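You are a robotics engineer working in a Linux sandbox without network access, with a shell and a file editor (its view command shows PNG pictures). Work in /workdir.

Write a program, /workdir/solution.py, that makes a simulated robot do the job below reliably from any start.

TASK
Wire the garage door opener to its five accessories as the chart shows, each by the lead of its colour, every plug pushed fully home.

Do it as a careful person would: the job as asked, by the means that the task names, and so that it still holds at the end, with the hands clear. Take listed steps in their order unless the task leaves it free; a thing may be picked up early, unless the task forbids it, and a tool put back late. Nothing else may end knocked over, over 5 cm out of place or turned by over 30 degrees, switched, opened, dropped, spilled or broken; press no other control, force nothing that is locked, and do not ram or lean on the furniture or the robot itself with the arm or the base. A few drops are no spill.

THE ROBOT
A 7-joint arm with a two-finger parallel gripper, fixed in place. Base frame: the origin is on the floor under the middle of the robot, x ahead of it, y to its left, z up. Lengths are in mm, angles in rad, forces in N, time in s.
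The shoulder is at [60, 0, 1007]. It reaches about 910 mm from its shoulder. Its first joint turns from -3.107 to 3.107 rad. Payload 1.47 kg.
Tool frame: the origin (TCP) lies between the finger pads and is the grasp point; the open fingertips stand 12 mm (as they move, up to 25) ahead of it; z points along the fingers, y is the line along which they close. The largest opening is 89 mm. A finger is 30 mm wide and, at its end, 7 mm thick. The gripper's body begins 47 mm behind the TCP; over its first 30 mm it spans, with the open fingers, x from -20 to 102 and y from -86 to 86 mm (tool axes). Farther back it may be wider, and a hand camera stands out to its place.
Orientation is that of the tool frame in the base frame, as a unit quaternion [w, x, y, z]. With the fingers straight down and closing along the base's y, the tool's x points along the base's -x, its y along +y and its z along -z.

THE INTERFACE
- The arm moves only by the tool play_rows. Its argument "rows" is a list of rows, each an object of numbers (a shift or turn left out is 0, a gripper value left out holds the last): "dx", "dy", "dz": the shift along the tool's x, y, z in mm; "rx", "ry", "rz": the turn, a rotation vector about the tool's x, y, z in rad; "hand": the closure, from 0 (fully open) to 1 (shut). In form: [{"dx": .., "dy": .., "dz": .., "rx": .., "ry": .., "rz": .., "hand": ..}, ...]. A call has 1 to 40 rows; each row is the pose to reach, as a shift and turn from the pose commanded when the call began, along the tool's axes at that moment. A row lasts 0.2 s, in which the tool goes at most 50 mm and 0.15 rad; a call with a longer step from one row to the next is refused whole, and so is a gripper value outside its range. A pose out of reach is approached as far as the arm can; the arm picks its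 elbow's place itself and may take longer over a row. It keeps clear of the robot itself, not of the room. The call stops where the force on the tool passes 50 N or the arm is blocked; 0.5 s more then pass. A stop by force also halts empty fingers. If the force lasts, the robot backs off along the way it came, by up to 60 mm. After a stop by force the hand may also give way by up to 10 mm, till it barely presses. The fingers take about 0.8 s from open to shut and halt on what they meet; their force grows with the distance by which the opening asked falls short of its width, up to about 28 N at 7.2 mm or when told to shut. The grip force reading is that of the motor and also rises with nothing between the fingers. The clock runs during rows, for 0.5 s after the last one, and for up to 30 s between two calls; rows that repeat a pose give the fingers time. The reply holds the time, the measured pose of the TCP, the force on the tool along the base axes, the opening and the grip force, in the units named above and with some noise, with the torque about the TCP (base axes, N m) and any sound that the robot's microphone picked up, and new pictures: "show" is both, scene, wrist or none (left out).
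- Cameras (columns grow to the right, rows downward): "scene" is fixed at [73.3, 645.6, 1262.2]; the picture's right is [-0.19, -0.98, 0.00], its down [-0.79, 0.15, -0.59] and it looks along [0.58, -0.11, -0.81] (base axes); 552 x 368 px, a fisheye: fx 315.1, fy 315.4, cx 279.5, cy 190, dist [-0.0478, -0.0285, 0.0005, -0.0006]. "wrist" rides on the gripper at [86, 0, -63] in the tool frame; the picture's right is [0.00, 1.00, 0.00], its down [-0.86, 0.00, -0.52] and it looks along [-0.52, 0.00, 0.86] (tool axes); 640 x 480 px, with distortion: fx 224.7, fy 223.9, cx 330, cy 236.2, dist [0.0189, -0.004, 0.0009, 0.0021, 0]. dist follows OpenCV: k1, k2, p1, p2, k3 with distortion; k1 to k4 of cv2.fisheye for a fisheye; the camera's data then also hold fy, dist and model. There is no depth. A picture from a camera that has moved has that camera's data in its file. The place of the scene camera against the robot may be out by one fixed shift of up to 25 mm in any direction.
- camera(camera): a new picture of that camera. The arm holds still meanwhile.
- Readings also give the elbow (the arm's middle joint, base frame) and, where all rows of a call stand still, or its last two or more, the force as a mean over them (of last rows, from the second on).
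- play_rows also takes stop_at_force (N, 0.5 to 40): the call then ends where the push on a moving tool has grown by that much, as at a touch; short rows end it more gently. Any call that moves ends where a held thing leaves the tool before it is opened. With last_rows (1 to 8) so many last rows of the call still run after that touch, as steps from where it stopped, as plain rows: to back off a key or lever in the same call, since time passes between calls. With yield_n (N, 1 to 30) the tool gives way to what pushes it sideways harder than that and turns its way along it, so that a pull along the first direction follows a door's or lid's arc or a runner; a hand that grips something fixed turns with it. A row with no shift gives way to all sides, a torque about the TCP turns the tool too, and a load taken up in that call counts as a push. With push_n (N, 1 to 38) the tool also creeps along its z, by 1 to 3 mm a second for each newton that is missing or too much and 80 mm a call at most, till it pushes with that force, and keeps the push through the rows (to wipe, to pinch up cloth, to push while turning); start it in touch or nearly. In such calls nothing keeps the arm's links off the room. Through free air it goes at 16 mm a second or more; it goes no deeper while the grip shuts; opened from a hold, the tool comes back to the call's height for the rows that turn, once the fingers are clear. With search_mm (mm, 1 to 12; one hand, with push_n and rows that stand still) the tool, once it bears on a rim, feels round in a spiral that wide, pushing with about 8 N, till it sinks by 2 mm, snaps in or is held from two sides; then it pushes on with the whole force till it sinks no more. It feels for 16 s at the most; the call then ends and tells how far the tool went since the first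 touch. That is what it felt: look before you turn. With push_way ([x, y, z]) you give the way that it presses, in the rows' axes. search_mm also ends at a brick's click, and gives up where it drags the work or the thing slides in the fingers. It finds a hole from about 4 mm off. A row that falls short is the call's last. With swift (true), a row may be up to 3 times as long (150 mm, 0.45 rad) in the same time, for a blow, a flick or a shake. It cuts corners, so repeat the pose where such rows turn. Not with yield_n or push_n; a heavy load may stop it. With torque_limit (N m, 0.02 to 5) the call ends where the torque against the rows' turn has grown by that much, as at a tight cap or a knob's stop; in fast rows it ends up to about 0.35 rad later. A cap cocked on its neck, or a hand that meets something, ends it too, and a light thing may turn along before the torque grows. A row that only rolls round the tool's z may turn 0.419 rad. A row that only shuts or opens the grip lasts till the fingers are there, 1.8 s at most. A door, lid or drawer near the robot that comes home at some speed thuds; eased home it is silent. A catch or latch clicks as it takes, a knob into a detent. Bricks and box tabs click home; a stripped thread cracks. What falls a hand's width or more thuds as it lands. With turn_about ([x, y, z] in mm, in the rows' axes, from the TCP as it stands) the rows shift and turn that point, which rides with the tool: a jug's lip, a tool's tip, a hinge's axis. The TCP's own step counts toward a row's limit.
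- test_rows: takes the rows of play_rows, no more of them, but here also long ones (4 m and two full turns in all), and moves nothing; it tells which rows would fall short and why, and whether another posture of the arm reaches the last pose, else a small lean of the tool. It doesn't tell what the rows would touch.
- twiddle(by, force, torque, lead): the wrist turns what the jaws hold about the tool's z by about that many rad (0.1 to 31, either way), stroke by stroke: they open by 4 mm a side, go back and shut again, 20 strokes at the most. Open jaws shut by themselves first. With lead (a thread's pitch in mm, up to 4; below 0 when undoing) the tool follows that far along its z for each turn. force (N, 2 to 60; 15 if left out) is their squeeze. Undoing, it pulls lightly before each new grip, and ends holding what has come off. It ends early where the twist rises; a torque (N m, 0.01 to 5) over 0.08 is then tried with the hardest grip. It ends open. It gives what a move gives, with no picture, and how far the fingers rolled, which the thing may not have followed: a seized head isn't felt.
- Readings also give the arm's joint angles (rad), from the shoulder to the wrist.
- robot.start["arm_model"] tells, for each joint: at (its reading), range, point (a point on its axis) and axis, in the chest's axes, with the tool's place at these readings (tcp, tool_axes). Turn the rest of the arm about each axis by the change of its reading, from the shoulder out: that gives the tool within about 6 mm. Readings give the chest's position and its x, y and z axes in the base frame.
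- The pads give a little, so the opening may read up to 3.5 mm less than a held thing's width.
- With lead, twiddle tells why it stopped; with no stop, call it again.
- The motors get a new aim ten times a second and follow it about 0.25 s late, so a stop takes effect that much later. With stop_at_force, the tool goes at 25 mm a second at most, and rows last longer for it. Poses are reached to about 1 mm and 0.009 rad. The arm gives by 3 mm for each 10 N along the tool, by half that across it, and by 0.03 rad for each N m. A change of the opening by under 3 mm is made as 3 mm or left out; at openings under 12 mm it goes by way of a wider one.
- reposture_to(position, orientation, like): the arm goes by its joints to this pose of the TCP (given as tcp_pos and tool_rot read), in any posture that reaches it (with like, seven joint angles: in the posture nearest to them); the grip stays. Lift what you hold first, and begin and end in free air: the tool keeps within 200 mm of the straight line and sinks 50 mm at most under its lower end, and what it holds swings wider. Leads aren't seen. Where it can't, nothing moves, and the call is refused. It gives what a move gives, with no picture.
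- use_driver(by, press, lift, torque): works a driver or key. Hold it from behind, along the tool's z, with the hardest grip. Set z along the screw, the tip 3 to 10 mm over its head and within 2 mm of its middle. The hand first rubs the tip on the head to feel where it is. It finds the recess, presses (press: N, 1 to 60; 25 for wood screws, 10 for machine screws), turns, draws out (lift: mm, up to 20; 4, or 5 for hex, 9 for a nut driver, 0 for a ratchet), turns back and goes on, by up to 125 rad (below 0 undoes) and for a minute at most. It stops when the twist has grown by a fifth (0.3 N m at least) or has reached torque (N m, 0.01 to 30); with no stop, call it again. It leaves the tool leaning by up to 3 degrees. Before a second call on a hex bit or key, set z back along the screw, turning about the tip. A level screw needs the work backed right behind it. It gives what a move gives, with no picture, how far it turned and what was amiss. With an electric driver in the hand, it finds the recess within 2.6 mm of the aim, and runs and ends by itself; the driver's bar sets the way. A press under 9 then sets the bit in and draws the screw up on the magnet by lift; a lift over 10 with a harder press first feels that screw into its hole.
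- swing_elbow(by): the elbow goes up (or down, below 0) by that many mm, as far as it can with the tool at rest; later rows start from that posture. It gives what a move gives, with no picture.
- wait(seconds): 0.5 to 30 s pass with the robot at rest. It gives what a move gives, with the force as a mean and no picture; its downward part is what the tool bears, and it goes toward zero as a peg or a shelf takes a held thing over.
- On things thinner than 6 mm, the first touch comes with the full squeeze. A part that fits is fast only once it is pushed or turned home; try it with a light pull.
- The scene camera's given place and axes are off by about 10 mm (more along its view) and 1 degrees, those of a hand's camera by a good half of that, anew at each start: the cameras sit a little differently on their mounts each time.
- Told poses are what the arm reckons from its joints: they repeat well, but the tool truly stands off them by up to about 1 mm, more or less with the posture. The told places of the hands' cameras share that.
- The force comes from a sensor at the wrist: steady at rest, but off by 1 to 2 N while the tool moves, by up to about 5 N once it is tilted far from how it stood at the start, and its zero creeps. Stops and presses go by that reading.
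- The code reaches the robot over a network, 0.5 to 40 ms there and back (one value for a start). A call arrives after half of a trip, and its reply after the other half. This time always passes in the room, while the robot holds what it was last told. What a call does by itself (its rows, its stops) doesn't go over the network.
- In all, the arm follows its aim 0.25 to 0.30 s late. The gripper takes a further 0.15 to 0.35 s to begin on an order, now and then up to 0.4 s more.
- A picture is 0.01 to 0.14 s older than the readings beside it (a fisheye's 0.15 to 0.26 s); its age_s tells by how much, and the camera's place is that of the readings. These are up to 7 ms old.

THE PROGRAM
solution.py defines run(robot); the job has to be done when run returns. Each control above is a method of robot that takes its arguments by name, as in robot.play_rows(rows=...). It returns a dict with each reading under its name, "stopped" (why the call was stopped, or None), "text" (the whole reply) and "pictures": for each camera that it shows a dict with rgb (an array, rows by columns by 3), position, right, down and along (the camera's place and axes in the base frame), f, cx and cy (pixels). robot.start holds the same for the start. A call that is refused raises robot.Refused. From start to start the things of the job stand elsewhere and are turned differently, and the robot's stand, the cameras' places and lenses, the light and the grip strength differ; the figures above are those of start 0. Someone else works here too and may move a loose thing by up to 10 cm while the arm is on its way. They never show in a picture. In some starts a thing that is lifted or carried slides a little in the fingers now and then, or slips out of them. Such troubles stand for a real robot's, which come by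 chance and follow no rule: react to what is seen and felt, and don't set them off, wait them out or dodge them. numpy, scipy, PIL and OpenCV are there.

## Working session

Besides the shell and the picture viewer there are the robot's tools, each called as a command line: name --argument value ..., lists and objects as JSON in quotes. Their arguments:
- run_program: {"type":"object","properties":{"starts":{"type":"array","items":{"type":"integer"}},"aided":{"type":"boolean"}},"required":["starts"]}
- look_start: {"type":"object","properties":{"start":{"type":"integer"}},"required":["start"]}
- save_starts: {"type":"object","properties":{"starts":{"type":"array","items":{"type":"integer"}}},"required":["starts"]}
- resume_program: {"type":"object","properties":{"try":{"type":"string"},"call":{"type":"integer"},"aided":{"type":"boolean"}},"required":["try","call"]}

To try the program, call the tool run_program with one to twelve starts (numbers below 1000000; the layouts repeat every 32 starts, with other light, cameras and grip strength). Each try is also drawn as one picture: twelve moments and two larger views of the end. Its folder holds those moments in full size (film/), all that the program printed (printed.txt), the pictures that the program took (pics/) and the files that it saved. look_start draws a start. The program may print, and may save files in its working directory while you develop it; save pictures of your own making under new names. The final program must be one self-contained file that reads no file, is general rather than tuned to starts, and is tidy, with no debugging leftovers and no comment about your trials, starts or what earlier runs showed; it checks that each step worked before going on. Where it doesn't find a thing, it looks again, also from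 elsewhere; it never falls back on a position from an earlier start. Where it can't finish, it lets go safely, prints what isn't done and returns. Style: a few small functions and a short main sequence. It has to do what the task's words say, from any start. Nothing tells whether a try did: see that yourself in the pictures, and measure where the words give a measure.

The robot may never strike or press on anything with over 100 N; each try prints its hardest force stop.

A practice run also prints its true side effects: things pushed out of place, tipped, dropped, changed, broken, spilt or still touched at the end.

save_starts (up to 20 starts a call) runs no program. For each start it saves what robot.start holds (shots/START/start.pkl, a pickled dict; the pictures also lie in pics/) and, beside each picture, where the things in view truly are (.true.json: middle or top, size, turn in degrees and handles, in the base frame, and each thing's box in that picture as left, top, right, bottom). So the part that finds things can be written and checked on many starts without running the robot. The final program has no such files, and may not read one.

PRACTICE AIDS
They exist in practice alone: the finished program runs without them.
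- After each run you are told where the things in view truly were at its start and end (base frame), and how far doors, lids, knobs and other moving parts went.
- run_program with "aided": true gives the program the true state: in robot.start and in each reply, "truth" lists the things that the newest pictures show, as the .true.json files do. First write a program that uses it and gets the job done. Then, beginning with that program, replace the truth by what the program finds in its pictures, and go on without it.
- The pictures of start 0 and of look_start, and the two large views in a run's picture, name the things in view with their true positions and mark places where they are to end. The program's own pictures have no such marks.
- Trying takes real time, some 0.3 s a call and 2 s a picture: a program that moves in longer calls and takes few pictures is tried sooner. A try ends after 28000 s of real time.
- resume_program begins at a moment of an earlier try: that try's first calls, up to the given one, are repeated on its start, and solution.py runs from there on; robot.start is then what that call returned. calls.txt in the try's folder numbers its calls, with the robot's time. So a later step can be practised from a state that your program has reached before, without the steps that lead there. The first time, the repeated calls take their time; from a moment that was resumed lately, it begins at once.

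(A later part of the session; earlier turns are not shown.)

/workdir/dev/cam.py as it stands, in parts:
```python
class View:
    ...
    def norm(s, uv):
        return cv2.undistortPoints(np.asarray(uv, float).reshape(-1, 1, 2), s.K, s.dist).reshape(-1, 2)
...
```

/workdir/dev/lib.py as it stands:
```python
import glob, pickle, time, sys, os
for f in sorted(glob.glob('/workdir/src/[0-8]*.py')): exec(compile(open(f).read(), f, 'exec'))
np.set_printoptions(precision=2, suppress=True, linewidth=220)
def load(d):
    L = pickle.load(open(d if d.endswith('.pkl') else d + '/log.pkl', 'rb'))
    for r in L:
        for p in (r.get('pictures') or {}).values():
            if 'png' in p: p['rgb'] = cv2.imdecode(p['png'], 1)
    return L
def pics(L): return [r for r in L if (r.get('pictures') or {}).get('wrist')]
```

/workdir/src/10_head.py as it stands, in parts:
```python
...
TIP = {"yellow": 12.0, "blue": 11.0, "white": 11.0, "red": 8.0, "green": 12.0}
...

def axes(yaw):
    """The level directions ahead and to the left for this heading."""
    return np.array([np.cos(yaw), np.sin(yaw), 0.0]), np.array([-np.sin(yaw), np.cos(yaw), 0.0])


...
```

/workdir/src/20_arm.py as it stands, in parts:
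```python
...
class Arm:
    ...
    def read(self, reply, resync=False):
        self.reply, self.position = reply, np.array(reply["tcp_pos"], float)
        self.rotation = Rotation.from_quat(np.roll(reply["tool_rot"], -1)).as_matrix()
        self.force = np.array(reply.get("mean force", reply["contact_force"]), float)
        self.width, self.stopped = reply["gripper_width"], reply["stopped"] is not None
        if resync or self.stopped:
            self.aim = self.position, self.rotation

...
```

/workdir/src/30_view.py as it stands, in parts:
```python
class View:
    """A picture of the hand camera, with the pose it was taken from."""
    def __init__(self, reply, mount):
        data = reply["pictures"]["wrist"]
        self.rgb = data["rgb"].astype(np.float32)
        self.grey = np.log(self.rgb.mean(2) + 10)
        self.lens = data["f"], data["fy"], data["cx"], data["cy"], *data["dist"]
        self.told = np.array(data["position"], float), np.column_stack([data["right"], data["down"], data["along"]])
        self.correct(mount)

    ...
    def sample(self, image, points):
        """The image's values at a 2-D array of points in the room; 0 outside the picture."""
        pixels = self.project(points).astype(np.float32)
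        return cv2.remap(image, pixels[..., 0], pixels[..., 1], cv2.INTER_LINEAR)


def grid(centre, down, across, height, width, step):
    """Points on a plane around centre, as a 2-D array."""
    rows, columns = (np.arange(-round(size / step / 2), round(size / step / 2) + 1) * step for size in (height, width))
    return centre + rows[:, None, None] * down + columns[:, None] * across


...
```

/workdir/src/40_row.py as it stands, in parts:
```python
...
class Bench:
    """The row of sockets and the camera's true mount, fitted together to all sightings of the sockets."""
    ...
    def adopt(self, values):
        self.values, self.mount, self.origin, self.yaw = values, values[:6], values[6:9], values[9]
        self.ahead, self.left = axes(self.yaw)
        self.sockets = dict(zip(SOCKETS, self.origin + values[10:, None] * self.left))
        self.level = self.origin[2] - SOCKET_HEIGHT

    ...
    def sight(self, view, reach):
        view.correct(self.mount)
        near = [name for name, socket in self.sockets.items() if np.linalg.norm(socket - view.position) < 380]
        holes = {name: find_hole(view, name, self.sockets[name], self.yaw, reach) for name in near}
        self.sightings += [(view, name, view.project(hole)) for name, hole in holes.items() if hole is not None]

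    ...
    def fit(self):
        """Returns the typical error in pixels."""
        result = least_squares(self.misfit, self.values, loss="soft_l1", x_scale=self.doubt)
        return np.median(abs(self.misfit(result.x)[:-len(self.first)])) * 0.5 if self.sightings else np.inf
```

View /workdir/view/a.png

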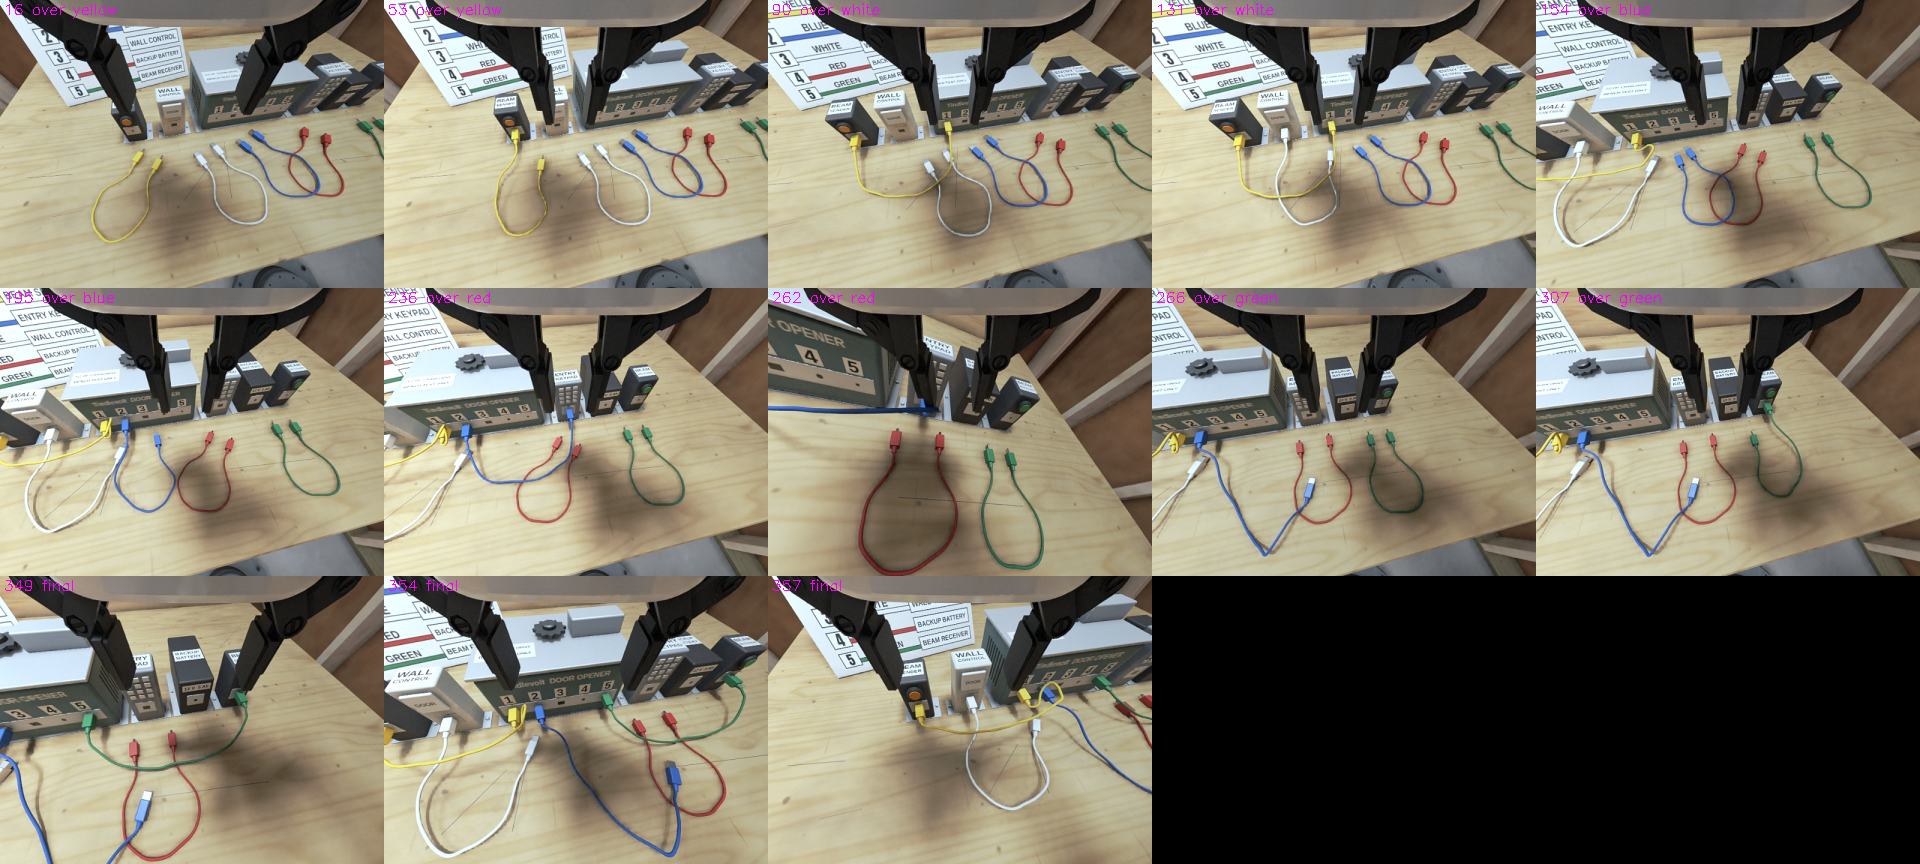

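```bash
cd /workdir && cat > dev/t.py <<'E'
exec(open('dev/lib.py').read())
ims=[]
for d in ('runs/006_start3','runs/006_start10'):
    L=load(d); P=pics(L)
    for r in P[:7]+P[30:60:10]:
        R=Rotation.from_quat(np.roll(r['tool_rot'],-1)).as_matrix(); p=r['pictures']['wrist']
        C=np.column_stack([p['right'],p['down'],p['along']])
        e=p['position']-np.array(r['tcp_pos'])-R@[86,0,-63]
        print(e.round(1),(R.T@e).round(1),end=' | ')
    print()
    S=[r for r in P if r.get('tag','').startswith('standoff')]
    row=[]
    for r in (S[0],S[2],S[4] if d.endswith('3') else S[3],S[6] if d.endswith('3') else S[4],S[-2]):
        im=r['pictures']['wrist']['rgb'][245:365,290:370][::-1,::-1,::-1]
        row.append(cv2.resize((255*(im/255.)**0.6).astype(np.uint8),None,fx=4,fy=4,interpolation=cv2.INTER_CUBIC))
    ims.append(np.hstack(row))
    if d.endswith('3'):
        for r in P:
            if r.get('call') in (90,307,349): print([(t['name'],t['corners'],t['top_z']) for t in r['truth'] if 'lead' in t['name'] and t['top_z']>780])
cv2.imwrite('view/a.png',np.vstack(ims))
E
python3 dev/t.py
```

```text
[-0.7 -0.8 -0.3] [ 0.7 -0.8  0.3] | [-0.5 -0.9 -0.5] [ 0.7 -0.9  0.3] | [-0.3 -0.9 -0.3] [ 0.8 -0.6  0. ] | [-0.5 -0.8 -0.7] [ 0.4 -0.8  0.7] | [-0.7 -0.8 -0.8] [ 0.3 -1.1  0.7] | [-0.3 -0.4 -0.4] [ 0.3 -0.6  0.3] | [-0.3 -0.9 -0.3] [ 0.2 -0.9  0.3] | [-0.4 -0.9 -0.4] [ 0.3 -0.9  0.4] | [-0.6 -0.8 -0.3] [ 0.7 -0.8  0.1] | [-0.6 -0.9 -0.3] [ 0.1 -1.1  0.3] | 
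[('yellow lead', [[598.0, 290.0, 790.0], [598.0, 500.0, 790.0], [519.0, 483.0, 761.0], [523.0, 305.0, 763.0]], 790.0)]
[('yellow lead', [[610.0, 261.0, 827.0], [598.0, 499.0, 790.0], [587.0, 492.0, 792.0], [570.0, 268.0, 829.0]], 832.0), ('blue lead', [[593.0, 241.0, 790.0], [593.0, 241.0, 790.0], [385.0, 104.0, 767.0], [448.0, 41.0, 748.0]], 790.0), ('white lead', [[598.0, 400.0, 790.0], [487.0, 429.0, 757.0], [447.0, 338.0, 759.0], [548.0, 280.0, 747.0]], 790.0), ('green lead', [[598.0, -178.0, 790.0], [440.0, -117.0, 742.0], [423.0, -164.0, 743.0], [598.0, -178.0, 790.0]], 790.0)]
[('yellow lead', [[610.0, 261.0, 827.0], [598.0, 499.0, 790.0], [587.0, 492.0, 792.0], [570.0, 268.0, 829.0]], 832.0), ('blue lead', [[593.0, 241.0, 790.0], [593.0, 241.0, 790.0], [385.0, 104.0, 767.0], [448.0, 41.0, 748.0]], 790.0), ('white lead', [[598.0, 400.0, 790.0], [487.0, 429.0, 757.0], [447.0, 338.0, 759.0], [548.0, 280.0, 747.0]], 790.0), ('green lead', [[598.0, -178.0, 790.0], [598.0, 110.0, 790.0], [552.0, 82.0, 774.0], [558.0, -157.0, 777.0]], 790.0)]
[-0.5 -1.1 -0.4] [ 0.5 -1.1  0.4] | [-0.3 -1.3 -0.7] [ 1.3 -0.7  0.1] | [-0.2 -1.4 -0.5] [ 1.5 -0.1 -0.1] | [-0.5 -1.3 -0.7] [ 1.2 -0.8  0.5] | [-0.3 -1.2 -0.6] [ 0.7 -1.1  0.3] | [-0.2 -1.4 -0.2] [ 0.7 -1.2 -0.1] | [-0.3 -1.5 -0.6] [ 1.  -1.1  0.6] | [-0.2 -1.3 -0.7] [1.5 0.  0.3] | [-0.3 -1.2 -0.7] [ 1.2 -0.6  0.4] | [-0.5 -1.2 -0.3] [ 1.1 -0.7  0.3] | 
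```

View /workdir/view/a.png

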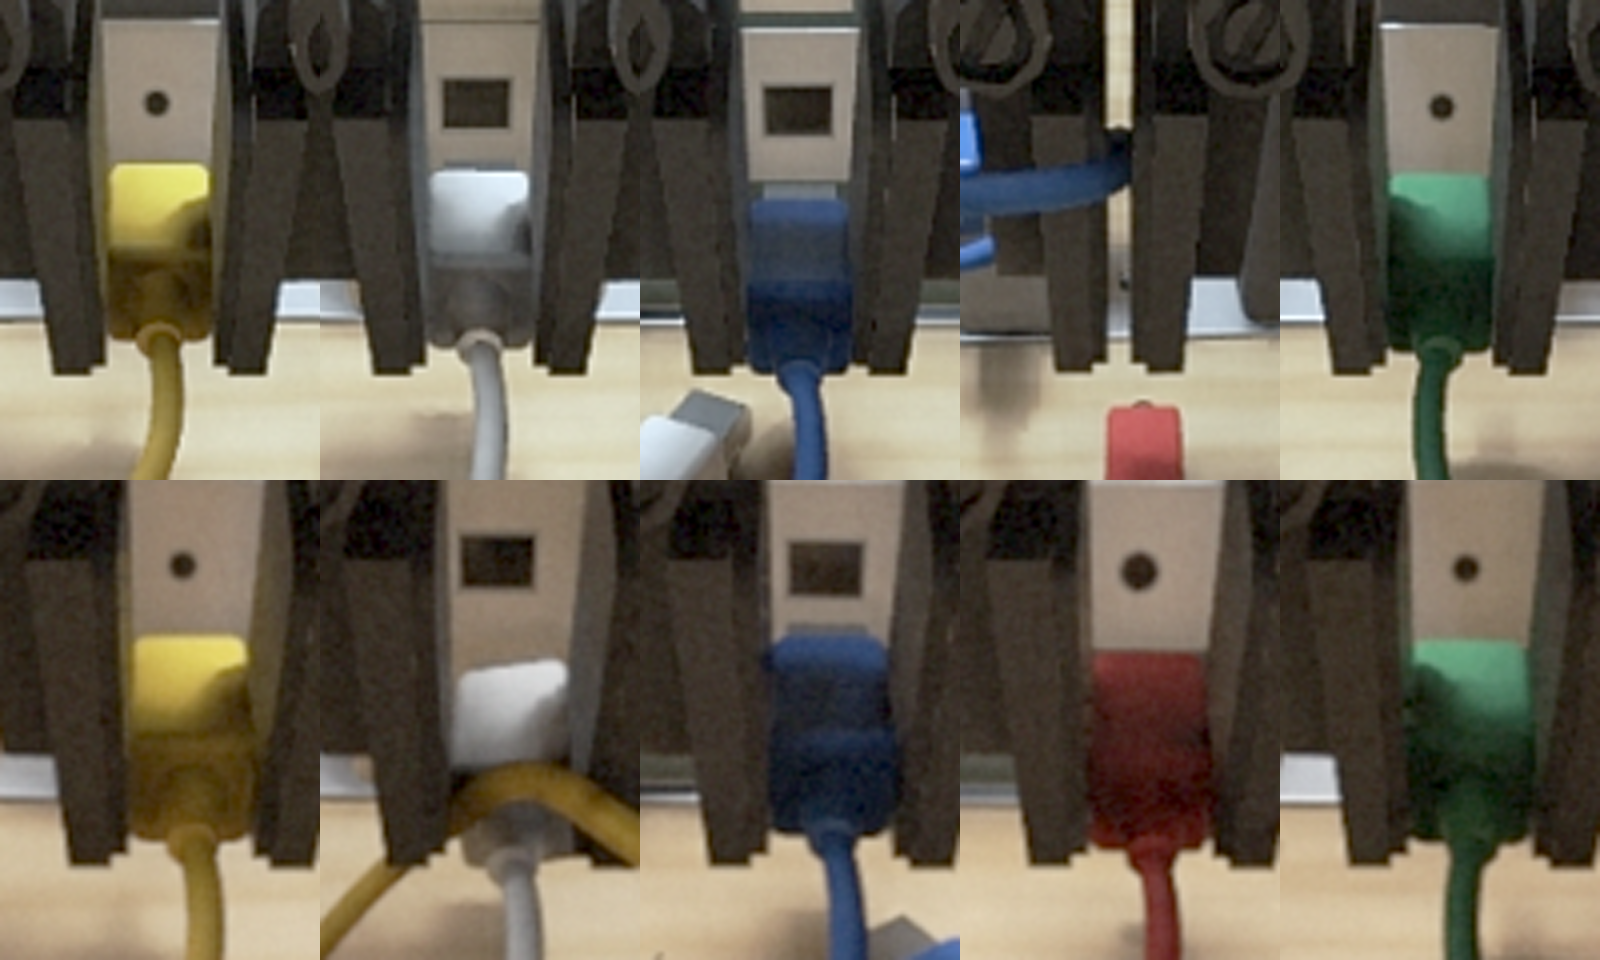

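```bash
cd /workdir && python3 - <<'E'
s=open('src/30_view.py').read()
s=s.replace("""        self.told = np.array(data["position"], float), np.column_stack([data["right"], data["down"], data["along"]])
""","""        self.tcp, self.tool = pose_of(reply)
        self.told = self.tcp + self.tool @ CAMERA, np.column_stack([data["right"], data["down"], data["along"]])
""")
open('src/30_view.py','w').write(s)
s=open('src/10_head.py').read()
s=s.replace("""

def axes(yaw):""","""CAMERA = np.array([86.0, 0.0, -62.6])  # in the tool frame


def pose_of(reply):
    return np.array(reply["tcp_pos"], float), Rotation.from_quat(np.roll(reply["tool_rot"], -1)).as_matrix()


def axes(yaw):""",1)
open('src/10_head.py','w').write(s)
s=open('src/20_arm.py').read()
s=s.replace("""        self.reply, self.position = reply, np.array(reply["tcp_pos"], float)
        self.rotation = Rotation.from_quat(np.roll(reply["tool_rot"], -1)).as_matrix()
""","""        self.reply, (self.position, self.rotation) = reply, pose_of(reply)
""")
open('src/20_arm.py','w').write(s)
E
cat >> dev/lib.py <<'E'
def refit(L):
    """Calibrate from a run's survey pictures."""
    P = pics(L); v = L[0].get('bench')
    B = Bench(v[6:9], v[9]); B.adopt(v.copy())
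    for r in [r for r in P if r.get('tag') == 'survey'][-5:]: B.sight(View(r, B.mount), 5)
    B.fit(); return B
def true_plugs(r):
    out = []
    for t in r['truth']:
        if t['name'].endswith('plug'):
            c = t['name'].split()[0]; yaw = np.radians(t['yaw'] + 90)
            out.append((c, np.array(t['centre']) + (t['size'][2] / 2 - TIP[c]) * axes(yaw)[0], yaw, t['tilt']))
    return out
E
cat > dev/t.py <<'E'
exec(open('dev/lib.py').read())
ims=[]
for d in ('runs/006_start3','runs/006_start10'):
    L=load(d); B=refit(L); print(B.origin,B.mount[:3],B.values[15:])
    for r in [r for r in pics(L) if r.get('tag','').startswith('close')]:
        v=View(r,B.mount); c=r['tag'].split()[1]
        _,f,yaw,tl=min([p for p in true_plugs(r) if p[0]==c and p[1][2]<760],key=lambda p:np.linalg.norm((p[1]-v.position)[:2]))
        a,l=axes(yaw)
        im=v.sample(v.rgb,grid(np.r_[f[:2],755]-14*a,-l,a,30,76,0.2))
        im=np.clip(im,0,255).astype(np.uint8)
        for x in (14,-14): cv2.line(im,(190+x*5,0),(190+x*5,25),(255,0,255),1)
        for y in (7.5,-7.5): cv2.line(im,(0,int(75+y*5)),(25,int(75+y*5)),(255,0,255),1)
        cv2.putText(im,str((v.position-f).round(0)),(0,145),0,0.4,(0,0,0))
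        ims.append(im)
while len(ims)%4: ims.append(ims[0]*0)
cv2.imwrite('view/a.png',np.vstack([np.hstack(ims[i:i+4]) for i in range(0,len(ims),4)])[:,:,::-1])
E
python3 dev/t.py
```

```text
[632.72 198.89 790.8 ] [-0.29 -1.24 -8.94] [ 299.86  199.7  -189.8  -286.62 -377.1 ]
[341.55 483.12 790.07] [3.28 2.25 7.08] [ 299.98  199.86 -189.81 -286.47 -377.17]
```

View /workdir/view/a.png

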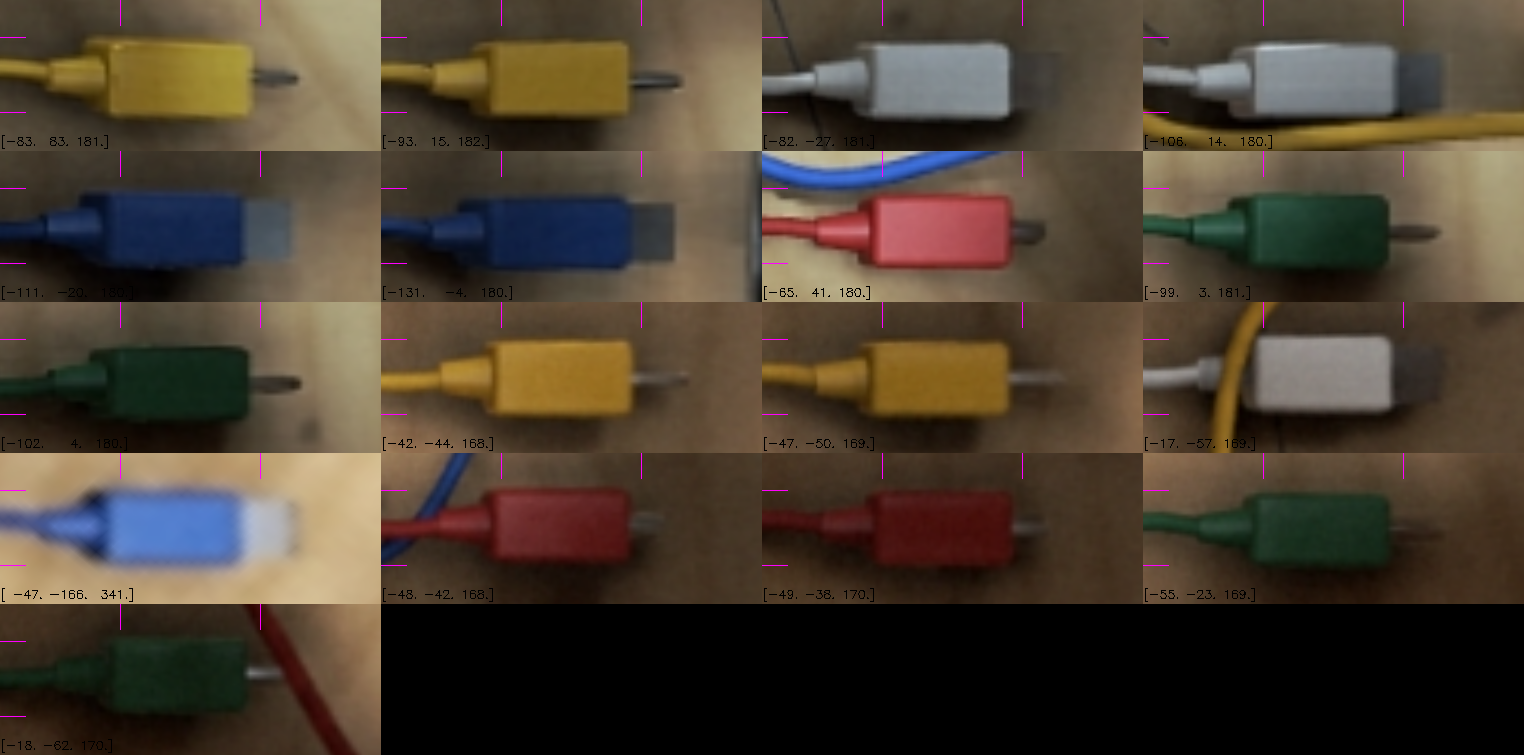

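```bash
cd /workdir; ls; ls src dev runs; cat src/10_head.py src/20_arm.py src/30_view.py
```

```text
__pycache__
dev
pics
runs
shots
solution.py
src
start0
view
dev:
ba1.py
base.py
cam.py
devhead.py
e1.py
e2.py
e3.py
kin.py
lib.py
mk.sh
mosaic.py
row.py
rows.pkl
sheet.py
t.py
x0.npy

runs:
002_start1
004_start0
005_start0
006_start10
006_start3

src:
10_head.py
20_arm.py
30_view.py
40_row.py
45_survey.py
"""Wire the garage door opener to its five accessories, using the hand camera and the force sensor."""
import cv2
import numpy as np
from scipy.optimize import least_squares, minimize
from scipy.spatial.transform import Rotation

UP = np.array([0.0, 0.0, 1.0])

# The equipment, in mm. Sockets lie in one row; their places count leftward from port 3.
BENCH_HEIGHT = 740.0  # a first guess for the search; it is measured afterwards
SOCKET_HEIGHT = 50.0
SOCKETS = {  # name: place, width and height of the opening
    "port 1": (90, 4.5, 4.5), "port 2": (45, 13, 9), "port 3": (0, 13, 9),
    "port 4": (-45, 6.5, 6.5), "port 5": (-90, 4.5, 4.5),
    "beam sender": (300, 4.5, 4.5), "wall control": (200, 13, 9), "entry keypad": (-190, 13, 9),
    "backup battery": (-287, 6.5, 6.5), "beam receiver": (-378, 4.5, 4.5),
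}
CHART = {
    "yellow": ("port 1", "beam sender"), "blue": ("port 2", "entry keypad"),
    "white": ("port 3", "wall control"), "red": ("port 4", "backup battery"),
    "green": ("port 5", "beam receiver"),
}
TIP = {"yellow": 12.0, "blue": 11.0, "white": 11.0, "red": 8.0, "green": 12.0}
BODY, THICK, SLEEVE = 28.0, 15.0, 12.0  # a plug's body: length, width and height; its cable sleeve
CAMERA = np.array([86.0, 0.0, -62.6])  # in the tool frame


def pose_of(reply):
    return np.array(reply["tcp_pos"], float), Rotation.from_quat(np.roll(reply["tool_rot"], -1)).as_matrix()


def axes(yaw):
    """The level directions ahead and to the left for this heading."""
    return np.array([np.cos(yaw), np.sin(yaw), 0.0]), np.array([-np.sin(yaw), np.cos(yaw), 0.0])


def turn(vector):
    return Rotation.from_rotvec(vector).as_matrix()


def attitude(yaw, tilt=0.0, roll=0.0):
    """Fingers down and leaning ahead by tilt, camera behind them; roll is about the heading."""
    ahead, left = axes(yaw)
    return turn(ahead * roll) @ np.column_stack([-ahead, left, -UP]) @ turn([0, -tilt, 0])


def wrap(angle):
    return (angle + np.pi) % (2 * np.pi) - np.pi


class Kinematics:
    """The arm's model, used to pick postures from which a whole sequence of poses can be reached."""

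    def __init__(self, start):
        model, chest = start["arm_model"], np.array(start["chest position"])
        self.zero, self.limits = np.array(model["at"]), np.array(model["range"])
        self.points, self.axes = np.array(model["point"]) + chest, np.array(model["axis"])
        self.tcp, self.tool = np.array(model["tcp"]) + chest, np.array(model["tool_axes"]).T

    def forward(self, joints):
        rotation, shift, directions, points = np.eye(3), np.zeros(3), [], []
        for axis, point, step in zip(self.axes, self.points, turn(self.axes * (joints - self.zero)[:, None])):
            directions.append(rotation @ axis)
            points.append(rotation @ point + shift)
            shift, rotation = shift + rotation @ (point - step @ point), rotation @ step
        tcp = rotation @ self.tcp + shift
        return tcp, rotation @ self.tool, np.c_[np.cross(directions, tcp - points) / 300, directions].T

    def solve(self, position, rotation, joints):
        for _ in range(40):
            tcp, tool, jacobian = self.forward(joints)
            error = np.r_[(position - tcp) / 300, Rotation.from_matrix(rotation @ tool.T).as_rotvec()]
            if np.linalg.norm(error) < 0.003:
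                return joints
            step = jacobian.T @ np.linalg.solve(jacobian @ jacobian.T + 1e-3 * np.eye(6), error)
            joints = joints + step * min(1, 0.3 / abs(step).max())
        return None

    def strain(self, joints, poses):
        """How awkward it is to go through the poses from these joints: 0 is ideal, 10 and more impossible."""
        course, here = [joints], self.forward(joints)[:2]
        for pose in poses:
            for between in interpolate(here, pose, 50, 0.2):
                course.append(self.solve(*between, course[-1]))
                if course[-1] is None:
                    return 100.0
            here = pose
        course = np.array(course)
        room = min((course - self.limits[:, 0]).min(), (self.limits[:, 1] - course).min(), course[:, 3].min() - 0.5)
        return 30 * max(0.3 - room, 0) + abs(course[:, 2]).max() + 10 * (room < 0)

    def posture(self, poses):
        """The least strain for the poses, and the joints at the first pose that give it."""
        position, rotation = poses[0]
        bearing = np.arctan2(*(position - self.points[0])[1::-1])
        wrist = bearing - np.arctan2(-rotation[0, 1], rotation[1, 1]) - np.pi
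        options = [(100.0, None)]
        for swing in (0, -0.4, 0.4, -0.8, 0.8, -1.2, 1.2):
            seed = [bearing + swing, 0.35 + 0.3 * swing ** 2, -swing, 2.0, 0.8 * swing, 0.6, wrist - 0.5 * swing]
            joints = self.solve(position, rotation, np.array(seed))
            if joints is not None:
                options.append((self.strain(wrap(joints), poses[1:]), wrap(joints)))
        return min(options, key=lambda option: option[0])


def interpolate(begin, end, step, angle):
    """Evenly spaced poses after begin, up to end."""
    shift, spin = end[0] - begin[0], Rotation.from_matrix(begin[1].T @ end[1]).as_rotvec()
    count = int(max(1, np.ceil(np.linalg.norm(shift) / step), np.ceil(np.linalg.norm(spin) / angle)))
    return [(begin[0] + shift * i / count, begin[1] @ turn(spin * i / count)) for i in range(1, count + 1)]


class Arm:
    """Moves in the base frame. Keeps the last reply, the measured pose and the commanded one (aim)."""

    def __init__(self, robot):
        self.robot, self.kinematics = robot, Kinematics(robot.start)
        self.read(robot.start, resync=True)

    def read(self, reply, resync=False):
        self.reply, (self.position, self.rotation) = reply, pose_of(reply)
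        self.force = np.array(reply.get("mean force", reply["contact_force"]), float)
        self.width, self.stopped = reply["gripper_width"], reply["stopped"] is not None
        if resync or self.stopped:
            self.aim = self.position, self.rotation

    def move(self, position=None, rotation=None, via=(), opening=None, step=45.0, rest=0, **options):
        """Go straight to a pose, by way of the poses in via; step is the distance per row, rest the rows at the end."""
        goal = self.aim[0] if position is None else position, self.aim[1] if rotation is None else rotation
        corners = [self.aim, *via, goal]
        poses = [pose for pair in zip(corners, corners[1:]) for pose in interpolate(*pair, step, 0.13)] + [goal] * rest
        hand = {} if opening is None else {"hand": float(1 - opening / 88.0)}
        while poses:
            batch, poses, (origin, frame) = poses[:40], poses[40:], self.aim
            rows = [np.r_[frame.T @ (p - origin), Rotation.from_matrix(frame.T @ r).as_rotvec()] for p, r in batch]
            rows = [dict(zip(("dx", "dy", "dz", "rx", "ry", "rz"), row.tolist()), **hand) for row in rows]
            self.aim = batch[-1]
            self.read(self.robot.play_rows(rows=rows, **options))
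            if self.stopped or np.linalg.norm(self.position - self.aim[0]) > 12:
                self.aim = self.position, self.rotation
                return False
        return True

    def settle(self, position, rotation):
        """Go to a pose in free air, and take out what error remains."""
        self.move(position, rotation, step=15, rest=1)
        for _ in range(2):
            error, twist = position - self.position, rotation @ self.rotation.T
            if np.linalg.norm(error) > 0.3 or Rotation.from_matrix(twist).magnitude() > 0.008:
                self.move(self.aim[0] + error, twist @ self.aim[1], rest=1)
                self.aim = self.aim if np.linalg.norm(error) < 1 else (position, rotation)

    def prepare(self, poses, clear):
        """Go to the first pose, in a posture that also reaches the others; clear is a height above all things."""
        position, rotation = poses[0]
        above = np.r_[position[:2], max(position[2], clear)], rotation
        lifted = np.r_[self.aim[0][:2], max(self.aim[0][2], clear)], self.aim[1]
        strain, joints = self.kinematics.posture([above, *poses])
        if self.kinematics.strain(np.array(self.reply["joint angles"]), [lifted, above, *poses]) < min(strain + 0.5, 10):
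            return self.move(position, rotation, via=[lifted, above])
        if joints is None:
            return False
        self.move(lifted[0] + 50 * UP)
        quaternion = np.roll(Rotation.from_matrix(rotation).as_quat(), 1)
        try:
            reply = self.robot.reposture_to(position=(above[0] + 50 * UP).tolist(), orientation=quaternion.tolist(),
                                            like=joints.tolist())
        except self.robot.Refused:
            return False
        self.read(reply, resync=True)
        return self.move(position, rotation)

    def look(self, mount):
        self.move(rest=0, show="wrist")
        return View(self.reply, mount)


class View:
    """A picture of the hand camera, with the pose it was taken from."""

    def __init__(self, reply, mount):
        data = reply["pictures"]["wrist"]
        self.rgb = data["rgb"].astype(np.float32)
        self.grey = np.log(self.rgb.mean(2) + 10)
        self.lens = data["f"], data["fy"], data["cx"], data["cy"], *data["dist"]
        self.tcp, self.tool = pose_of(reply)
        self.told = self.tcp + self.tool @ CAMERA, np.column_stack([data["right"], data["down"], data["along"]])
        self.correct(mount)

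    def correct(self, mount):
        """Apply the shift and turn by which the camera really sits off its told place."""
        position, rotation = self.told
        self.position, self.rotation = position + rotation @ mount[:3], rotation @ turn(mount[3:])

    def project(self, points):
        fx, fy, cx, cy, k1, k2, p1, p2, k3 = self.lens
        local = (points - self.position) @ self.rotation
        x, y = (local[..., i] / np.maximum(local[..., 2], 1e-3) for i in (0, 1))
        r2 = np.minimum(x * x + y * y, 5.0)
        gain = 1 + r2 * (k1 + r2 * (k2 + r2 * k3))
        return np.stack([cx + fx * (x * gain + 2 * p1 * x * y + p2 * (r2 + 2 * x * x)),
                         cy + fy * (y * gain + 2 * p2 * x * y + p1 * (r2 + 2 * y * y))], -1)

    def sample(self, image, points):
        """The image's values at a 2-D array of points in the room; 0 outside the picture."""
        pixels = self.project(points).astype(np.float32)
        return cv2.remap(image, pixels[..., 0], pixels[..., 1], cv2.INTER_LINEAR)


def grid(centre, down, across, height, width, step):
    """Points on a plane around centre, as a 2-D array."""
    rows, columns = (np.arange(-round(size / step / 2), round(size / step / 2) + 1) * step for size in (height, width))
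    return centre + rows[:, None, None] * down + columns[:, None] * across


def correlate(image, pattern, floor):
    """Normalised correlation that fades where the image has less contrast than floor."""
    pattern = np.float32((pattern - pattern.mean()) / pattern.std() / pattern.size)
    box = np.full_like(pattern, 1 / pattern.size)
    fit, mean, power = (cv2.matchTemplate(a, b, cv2.TM_CCORR)
                        for a, b in ((image, pattern), (image, box), (image ** 2, box)))
    return fit / np.sqrt(np.maximum(power - mean ** 2, 0) + floor ** 2)
```

```bash
cd /workdir; cat src/40_row.py src/45_survey.py; cat dev/mk.sh dev/devhead.py dev/lib.py dev/sheet.py
```

```text
def find_opener(view, step=2.5):
    """The best match for the opener's front (pale strip and number tags on a dark face): score, port 3, heading."""
    grey = cv2.GaussianBlur(view.grey, (0, 0), 0.8)
    heights = BENCH_HEIGHT + SOCKET_HEIGHT + np.array([-26, -9, 9, 21, 35, 46])
    places = np.arange(-117.5, 118, step)
    strip = abs(places) < 112.5
    tags = strip & (abs((places + 22.5) % 45 - 22.5) < 10)
    pattern = np.array([0 * strip, strip, strip, tags, tags, 0 * strip], float)
    depths, sides = np.arange(350, 850, step), np.arange(-550, 550, step)
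    best = (-1.0, None, None)
    for yaw in np.radians(np.arange(-45, 91, 2.5)):
        ahead, left = axes(yaw)
        points = depths[:, None, None, None] * ahead + heights[:, None, None] * UP + sides[:, None] * left
        score = correlate(view.sample(grey, points.reshape(-1, len(sides), 3)), pattern, 0.15)[::len(heights)]
        i, j = np.unravel_index(score.argmax(), score.shape)
        if score[i, j] > best[0]:
            port = depths[i] * ahead + sides[j + len(places) // 2] * left + (BENCH_HEIGHT + SOCKET_HEIGHT) * UP
            best = (score[i, j], port, yaw)
    return best


def find_hole(view, name, guess, yaw, reach, margin=4.5, step=0.25):
    """The middle of a socket's dark opening on the plane of the fronts, within reach of guess; or None."""
    _, width, height = SOCKETS[name]
    _, left = axes(yaw)
    shape = grid(np.zeros(2), np.array([1.0, 0]), np.array([0, 1.0]), height + 2 * margin, width + 2 * margin, step)
    inside = np.linalg.norm(shape / [height / 2, width / 2], ord=2 if width == height else np.inf, axis=-1) < 1
    pattern = -cv2.GaussianBlur(np.float32(inside), (0, 0), 0.6 / step)
    points = grid(guess, UP, left, height + 2 * (margin + reach), width + 2 * (margin + reach), step)
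    patch = np.exp(view.sample(view.grey, points))
    score = correlate(patch / np.percentile(patch, 70), pattern, 0.03)
    i, j = np.unravel_index(score.argmax(), score.shape)
    if score[i, j] < 0.75 or not (0 < i < score.shape[0] - 1 and 0 < j < score.shape[1] - 1):
        return None
    hole = patch[i:i + len(pattern), j:j + pattern.shape[1]]
    dark = np.clip((0.85 - hole / np.median(hole[~inside])) / 0.3, 0, 1) * cv2.dilate(np.uint8(inside), np.ones((11, 11)))
    if not dark.any():
        return None
    return np.average(points[i:i + len(pattern), j:j + pattern.shape[1]].reshape(-1, 3), 0, dark.ravel())


class Bench:
    """The row of sockets and the camera's true mount, fitted together to all sightings of the sockets."""

    def __init__(self, port, yaw):
        self.first = np.r_[np.zeros(6), port, yaw, [place for place, _, _ in SOCKETS.values()]]
        self.doubt = np.r_[[5.0] * 3, [0.01] * 3, [20.0] * 3, 0.1, [0.05] * 5, [3.0] * 5]
        self.sightings = []
        self.adopt(self.first)

    def adopt(self, values):
        self.values, self.mount, self.origin, self.yaw = values, values[:6], values[6:9], values[9]
        self.ahead, self.left = axes(self.yaw)
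        self.sockets = dict(zip(SOCKETS, self.origin + values[10:, None] * self.left))
        self.level = self.origin[2] - SOCKET_HEIGHT

    def point(self, back, place, height):
        """So far back from the fronts, left of port 3 and above the bench."""
        return self.origin - back * self.ahead + place * self.left + (height - SOCKET_HEIGHT) * UP

    def sight(self, view, reach):
        view.correct(self.mount)
        near = [name for name, socket in self.sockets.items() if np.linalg.norm(socket - view.position) < 380]
        holes = {name: find_hole(view, name, self.sockets[name], self.yaw, reach) for name in near}
        self.sightings += [(view, name, view.project(hole)) for name, hole in holes.items() if hole is not None]

    def misfit(self, values):
        self.adopt(values)
        for view in {view for view, _, _ in self.sightings}:
            view.correct(self.mount)
        errors = [view.project(self.sockets[name]) - pixel for view, name, pixel in self.sightings]
        return np.r_[np.ravel(errors) / 0.5, (values - self.first) / self.doubt]

    def fit(self):
        """Returns the typical error in pixels."""
        result = least_squares(self.misfit, self.values, loss="soft_l1", x_scale=self.doubt)
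        return np.median(abs(self.misfit(result.x)[:-len(self.first)])) * 0.5 if self.sightings else np.inf


def survey(arm):
    """Find the row of devices and calibrate the camera on its sockets."""
    view = View(arm.reply, np.zeros(6))
    for bearing in (0.6, 0.2, 1.1, -0.3, 0.8, 0.4):
        score, port, yaw = find_opener(view)
        bench = calibrate(arm, Bench(port, yaw)) if score > 0.68 else None
        if bench:
            return bench
        arm.prepare([(350 * axes(bearing)[0] + 1060 * UP, attitude(bearing - 0.3, 0.2))], clear=1060)
        view = arm.look(np.zeros(6))
    return None


def calibrate(arm, bench):
    """Look at the sockets from several sides; returns the fitted bench, or None if they don't fit."""
    views = []
    for back, place, height, yaw, tilt in ((120, 0, 150, 0, 0.45), (100, 180, 130, 0.55, 0.4), (100, 230, 130, -0.2, 0.15),
                                           (90, 60, 120, -0.7, 0.5), (100, -230, 130, -0.45, 0.45)):
        arm.prepare([(bench.point(back, place, height), attitude(bench.yaw + yaw, tilt))], clear=bench.level + 150 if views else 1000)
        views.append(arm.look(bench.mount))
        bench.sight(views[-1], 16)
        if len(bench.sightings) < 3:
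            return None
        bench.fit()
    bench.sightings = []
    for view in views:
        bench.sight(view, 3)
    return bench if bench.fit() < 0.4 and {name for _, name, _ in bench.sightings} == set(SOCKETS) else None

#!/bin/bash
cd /workdir && cat src/[0-8]*.py dev/devhead.py $1 > solution.py && python3 -m py_compile solution.py && date

import pickle, time
np.set_printoptions(precision=2, suppress=True, linewidth=220)
class Rec:
    """Development wrapper: logs all replies."""
    def __init__(s, robot):
        s.r = robot; s.start = robot.start; s.Refused = robot.Refused; s.log = [dict(robot.start)]; s.tag = ''; s.n = 0; s.truth = robot.start.get('truth')
    def __getattr__(s, name):
        def call(**kw):
            try: r = getattr(s.r, name)(**kw)
            except s.Refused as e:
                D('REFUSED', name, e); raise
            s.n += 1
            d = dict(r); d['tag'] = s.tag; d['call'] = s.n; d['name'] = name
            if d.get('pictures'): s.truth = d.get('truth')
            s.log.append(d)
            odd = {k: v for k, v in r.items() if k not in ('stopped', 'text', 't', 'tcp_pos', 'tool_rot', 'contact_force', 'mean force', 'ft_torque', 'gripper_width', 'gripper_force', 'joint angles', 'elbow', "joints allow a turn about the tool's z of", 'chest position', 'chest axes', 'truth', 'pictures', 'stops so far') and not str(v).startswith('the force on the tool changed by')}
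            if odd: D('  note', s.n, odd)
            return r
        return call
    def save(s):
        for d in s.log:
            for p in (d.get('pictures') or {}).values():
                p2 = dict(p); p2['png'] = cv2.imencode('.png', p2.pop('rgb'))[1]; d['pictures'] = dict(d['pictures']); d['pictures'][[k for k, v in d['pictures'].items() if v is p][0]] = p2
        pickle.dump(s.log, open('log.pkl', 'wb')); open('dbg.txt', 'w').write('\n'.join(DBG))
DBG = []
def D(*a):
    DBG.append(' '.join(f'{x:.2f}' if isinstance(x, (float, np.floating)) else str(x) for x in a))
import glob, pickle, time, sys, os
for f in sorted(glob.glob('/workdir/src/[0-8]*.py')): exec(compile(open(f).read(), f, 'exec'))
np.set_printoptions(precision=2, suppress=True, linewidth=220)
def load(d):
    L = pickle.load(open(d if d.endswith('.pkl') else d + '/log.pkl', 'rb'))
    for r in L:
        for p in (r.get('pictures') or {}).values():
            if 'png' in p: p['rgb'] = cv2.imdecode(p['png'], 1)
    return L
def pics(L): return [r for r in L if (r.get('pictures') or {}).get('wrist')]
def refit(L):
    """Calibrate from a run's survey pictures."""
    P = pics(L); v = L[0].get('bench')
    B = Bench(v[6:9], v[9]); B.adopt(v.copy())
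    for r in [r for r in P if r.get('tag') == 'survey'][-5:]: B.sight(View(r, B.mount), 5)
    B.fit(); return B
def true_plugs(r):
    out = []
    for t in r['truth']:
        if t['name'].endswith('plug'):
            c = t['name'].split()[0]; yaw = np.radians(t['yaw'] + 90)
            out.append((c, np.array(t['centre']) + (t['size'][2] / 2 - TIP[c]) * axes(yaw)[0], yaw, t['tilt']))
    return out
exec(open('/workdir/dev/lib.py').read())
# usage: sheet.py run sel [scale] [cols];  sel: call range a-b, list, or tag prefix
P=pics(load(sys.argv[1])); sel=sys.argv[2]; sc=float(sys.argv[3]) if len(sys.argv)>3 else 0.75; cols=int(sys.argv[4]) if len(sys.argv)>4 else 4
if sel[0].isdigit():
    if '-' in sel: a,b=map(int,sel.split('-')); P=[r for r in P if a<=r.get('call',0)<=b]
    else: S=set(map(int,sel.split(','))); P=[r for r in P if r.get('call',0) in S]
else: P=[r for r in P if any(r.get('tag','').startswith(s) for s in sel.split(','))]
ims=[]
for r in P:
    im=cv2.resize(r['pictures']['wrist']['rgb'][::-1,::-1,::-1],None,fx=sc,fy=sc,interpolation=cv2.INTER_AREA)
    im=np.ascontiguousarray((255*(im/255.)**0.8).astype(np.uint8))
    cv2.putText(im,f"{r.get('call',0)} {r.get('tag','')}",(3,14),0,0.5,(255,0,255),1); ims.append(im)
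while len(ims)%cols: ims.append(ims[0]*0)
cv2.imwrite('/workdir/view/a.png',np.vstack([np.hstack(ims[i:i+cols]) for i in range(0,len(ims),cols)]))
```

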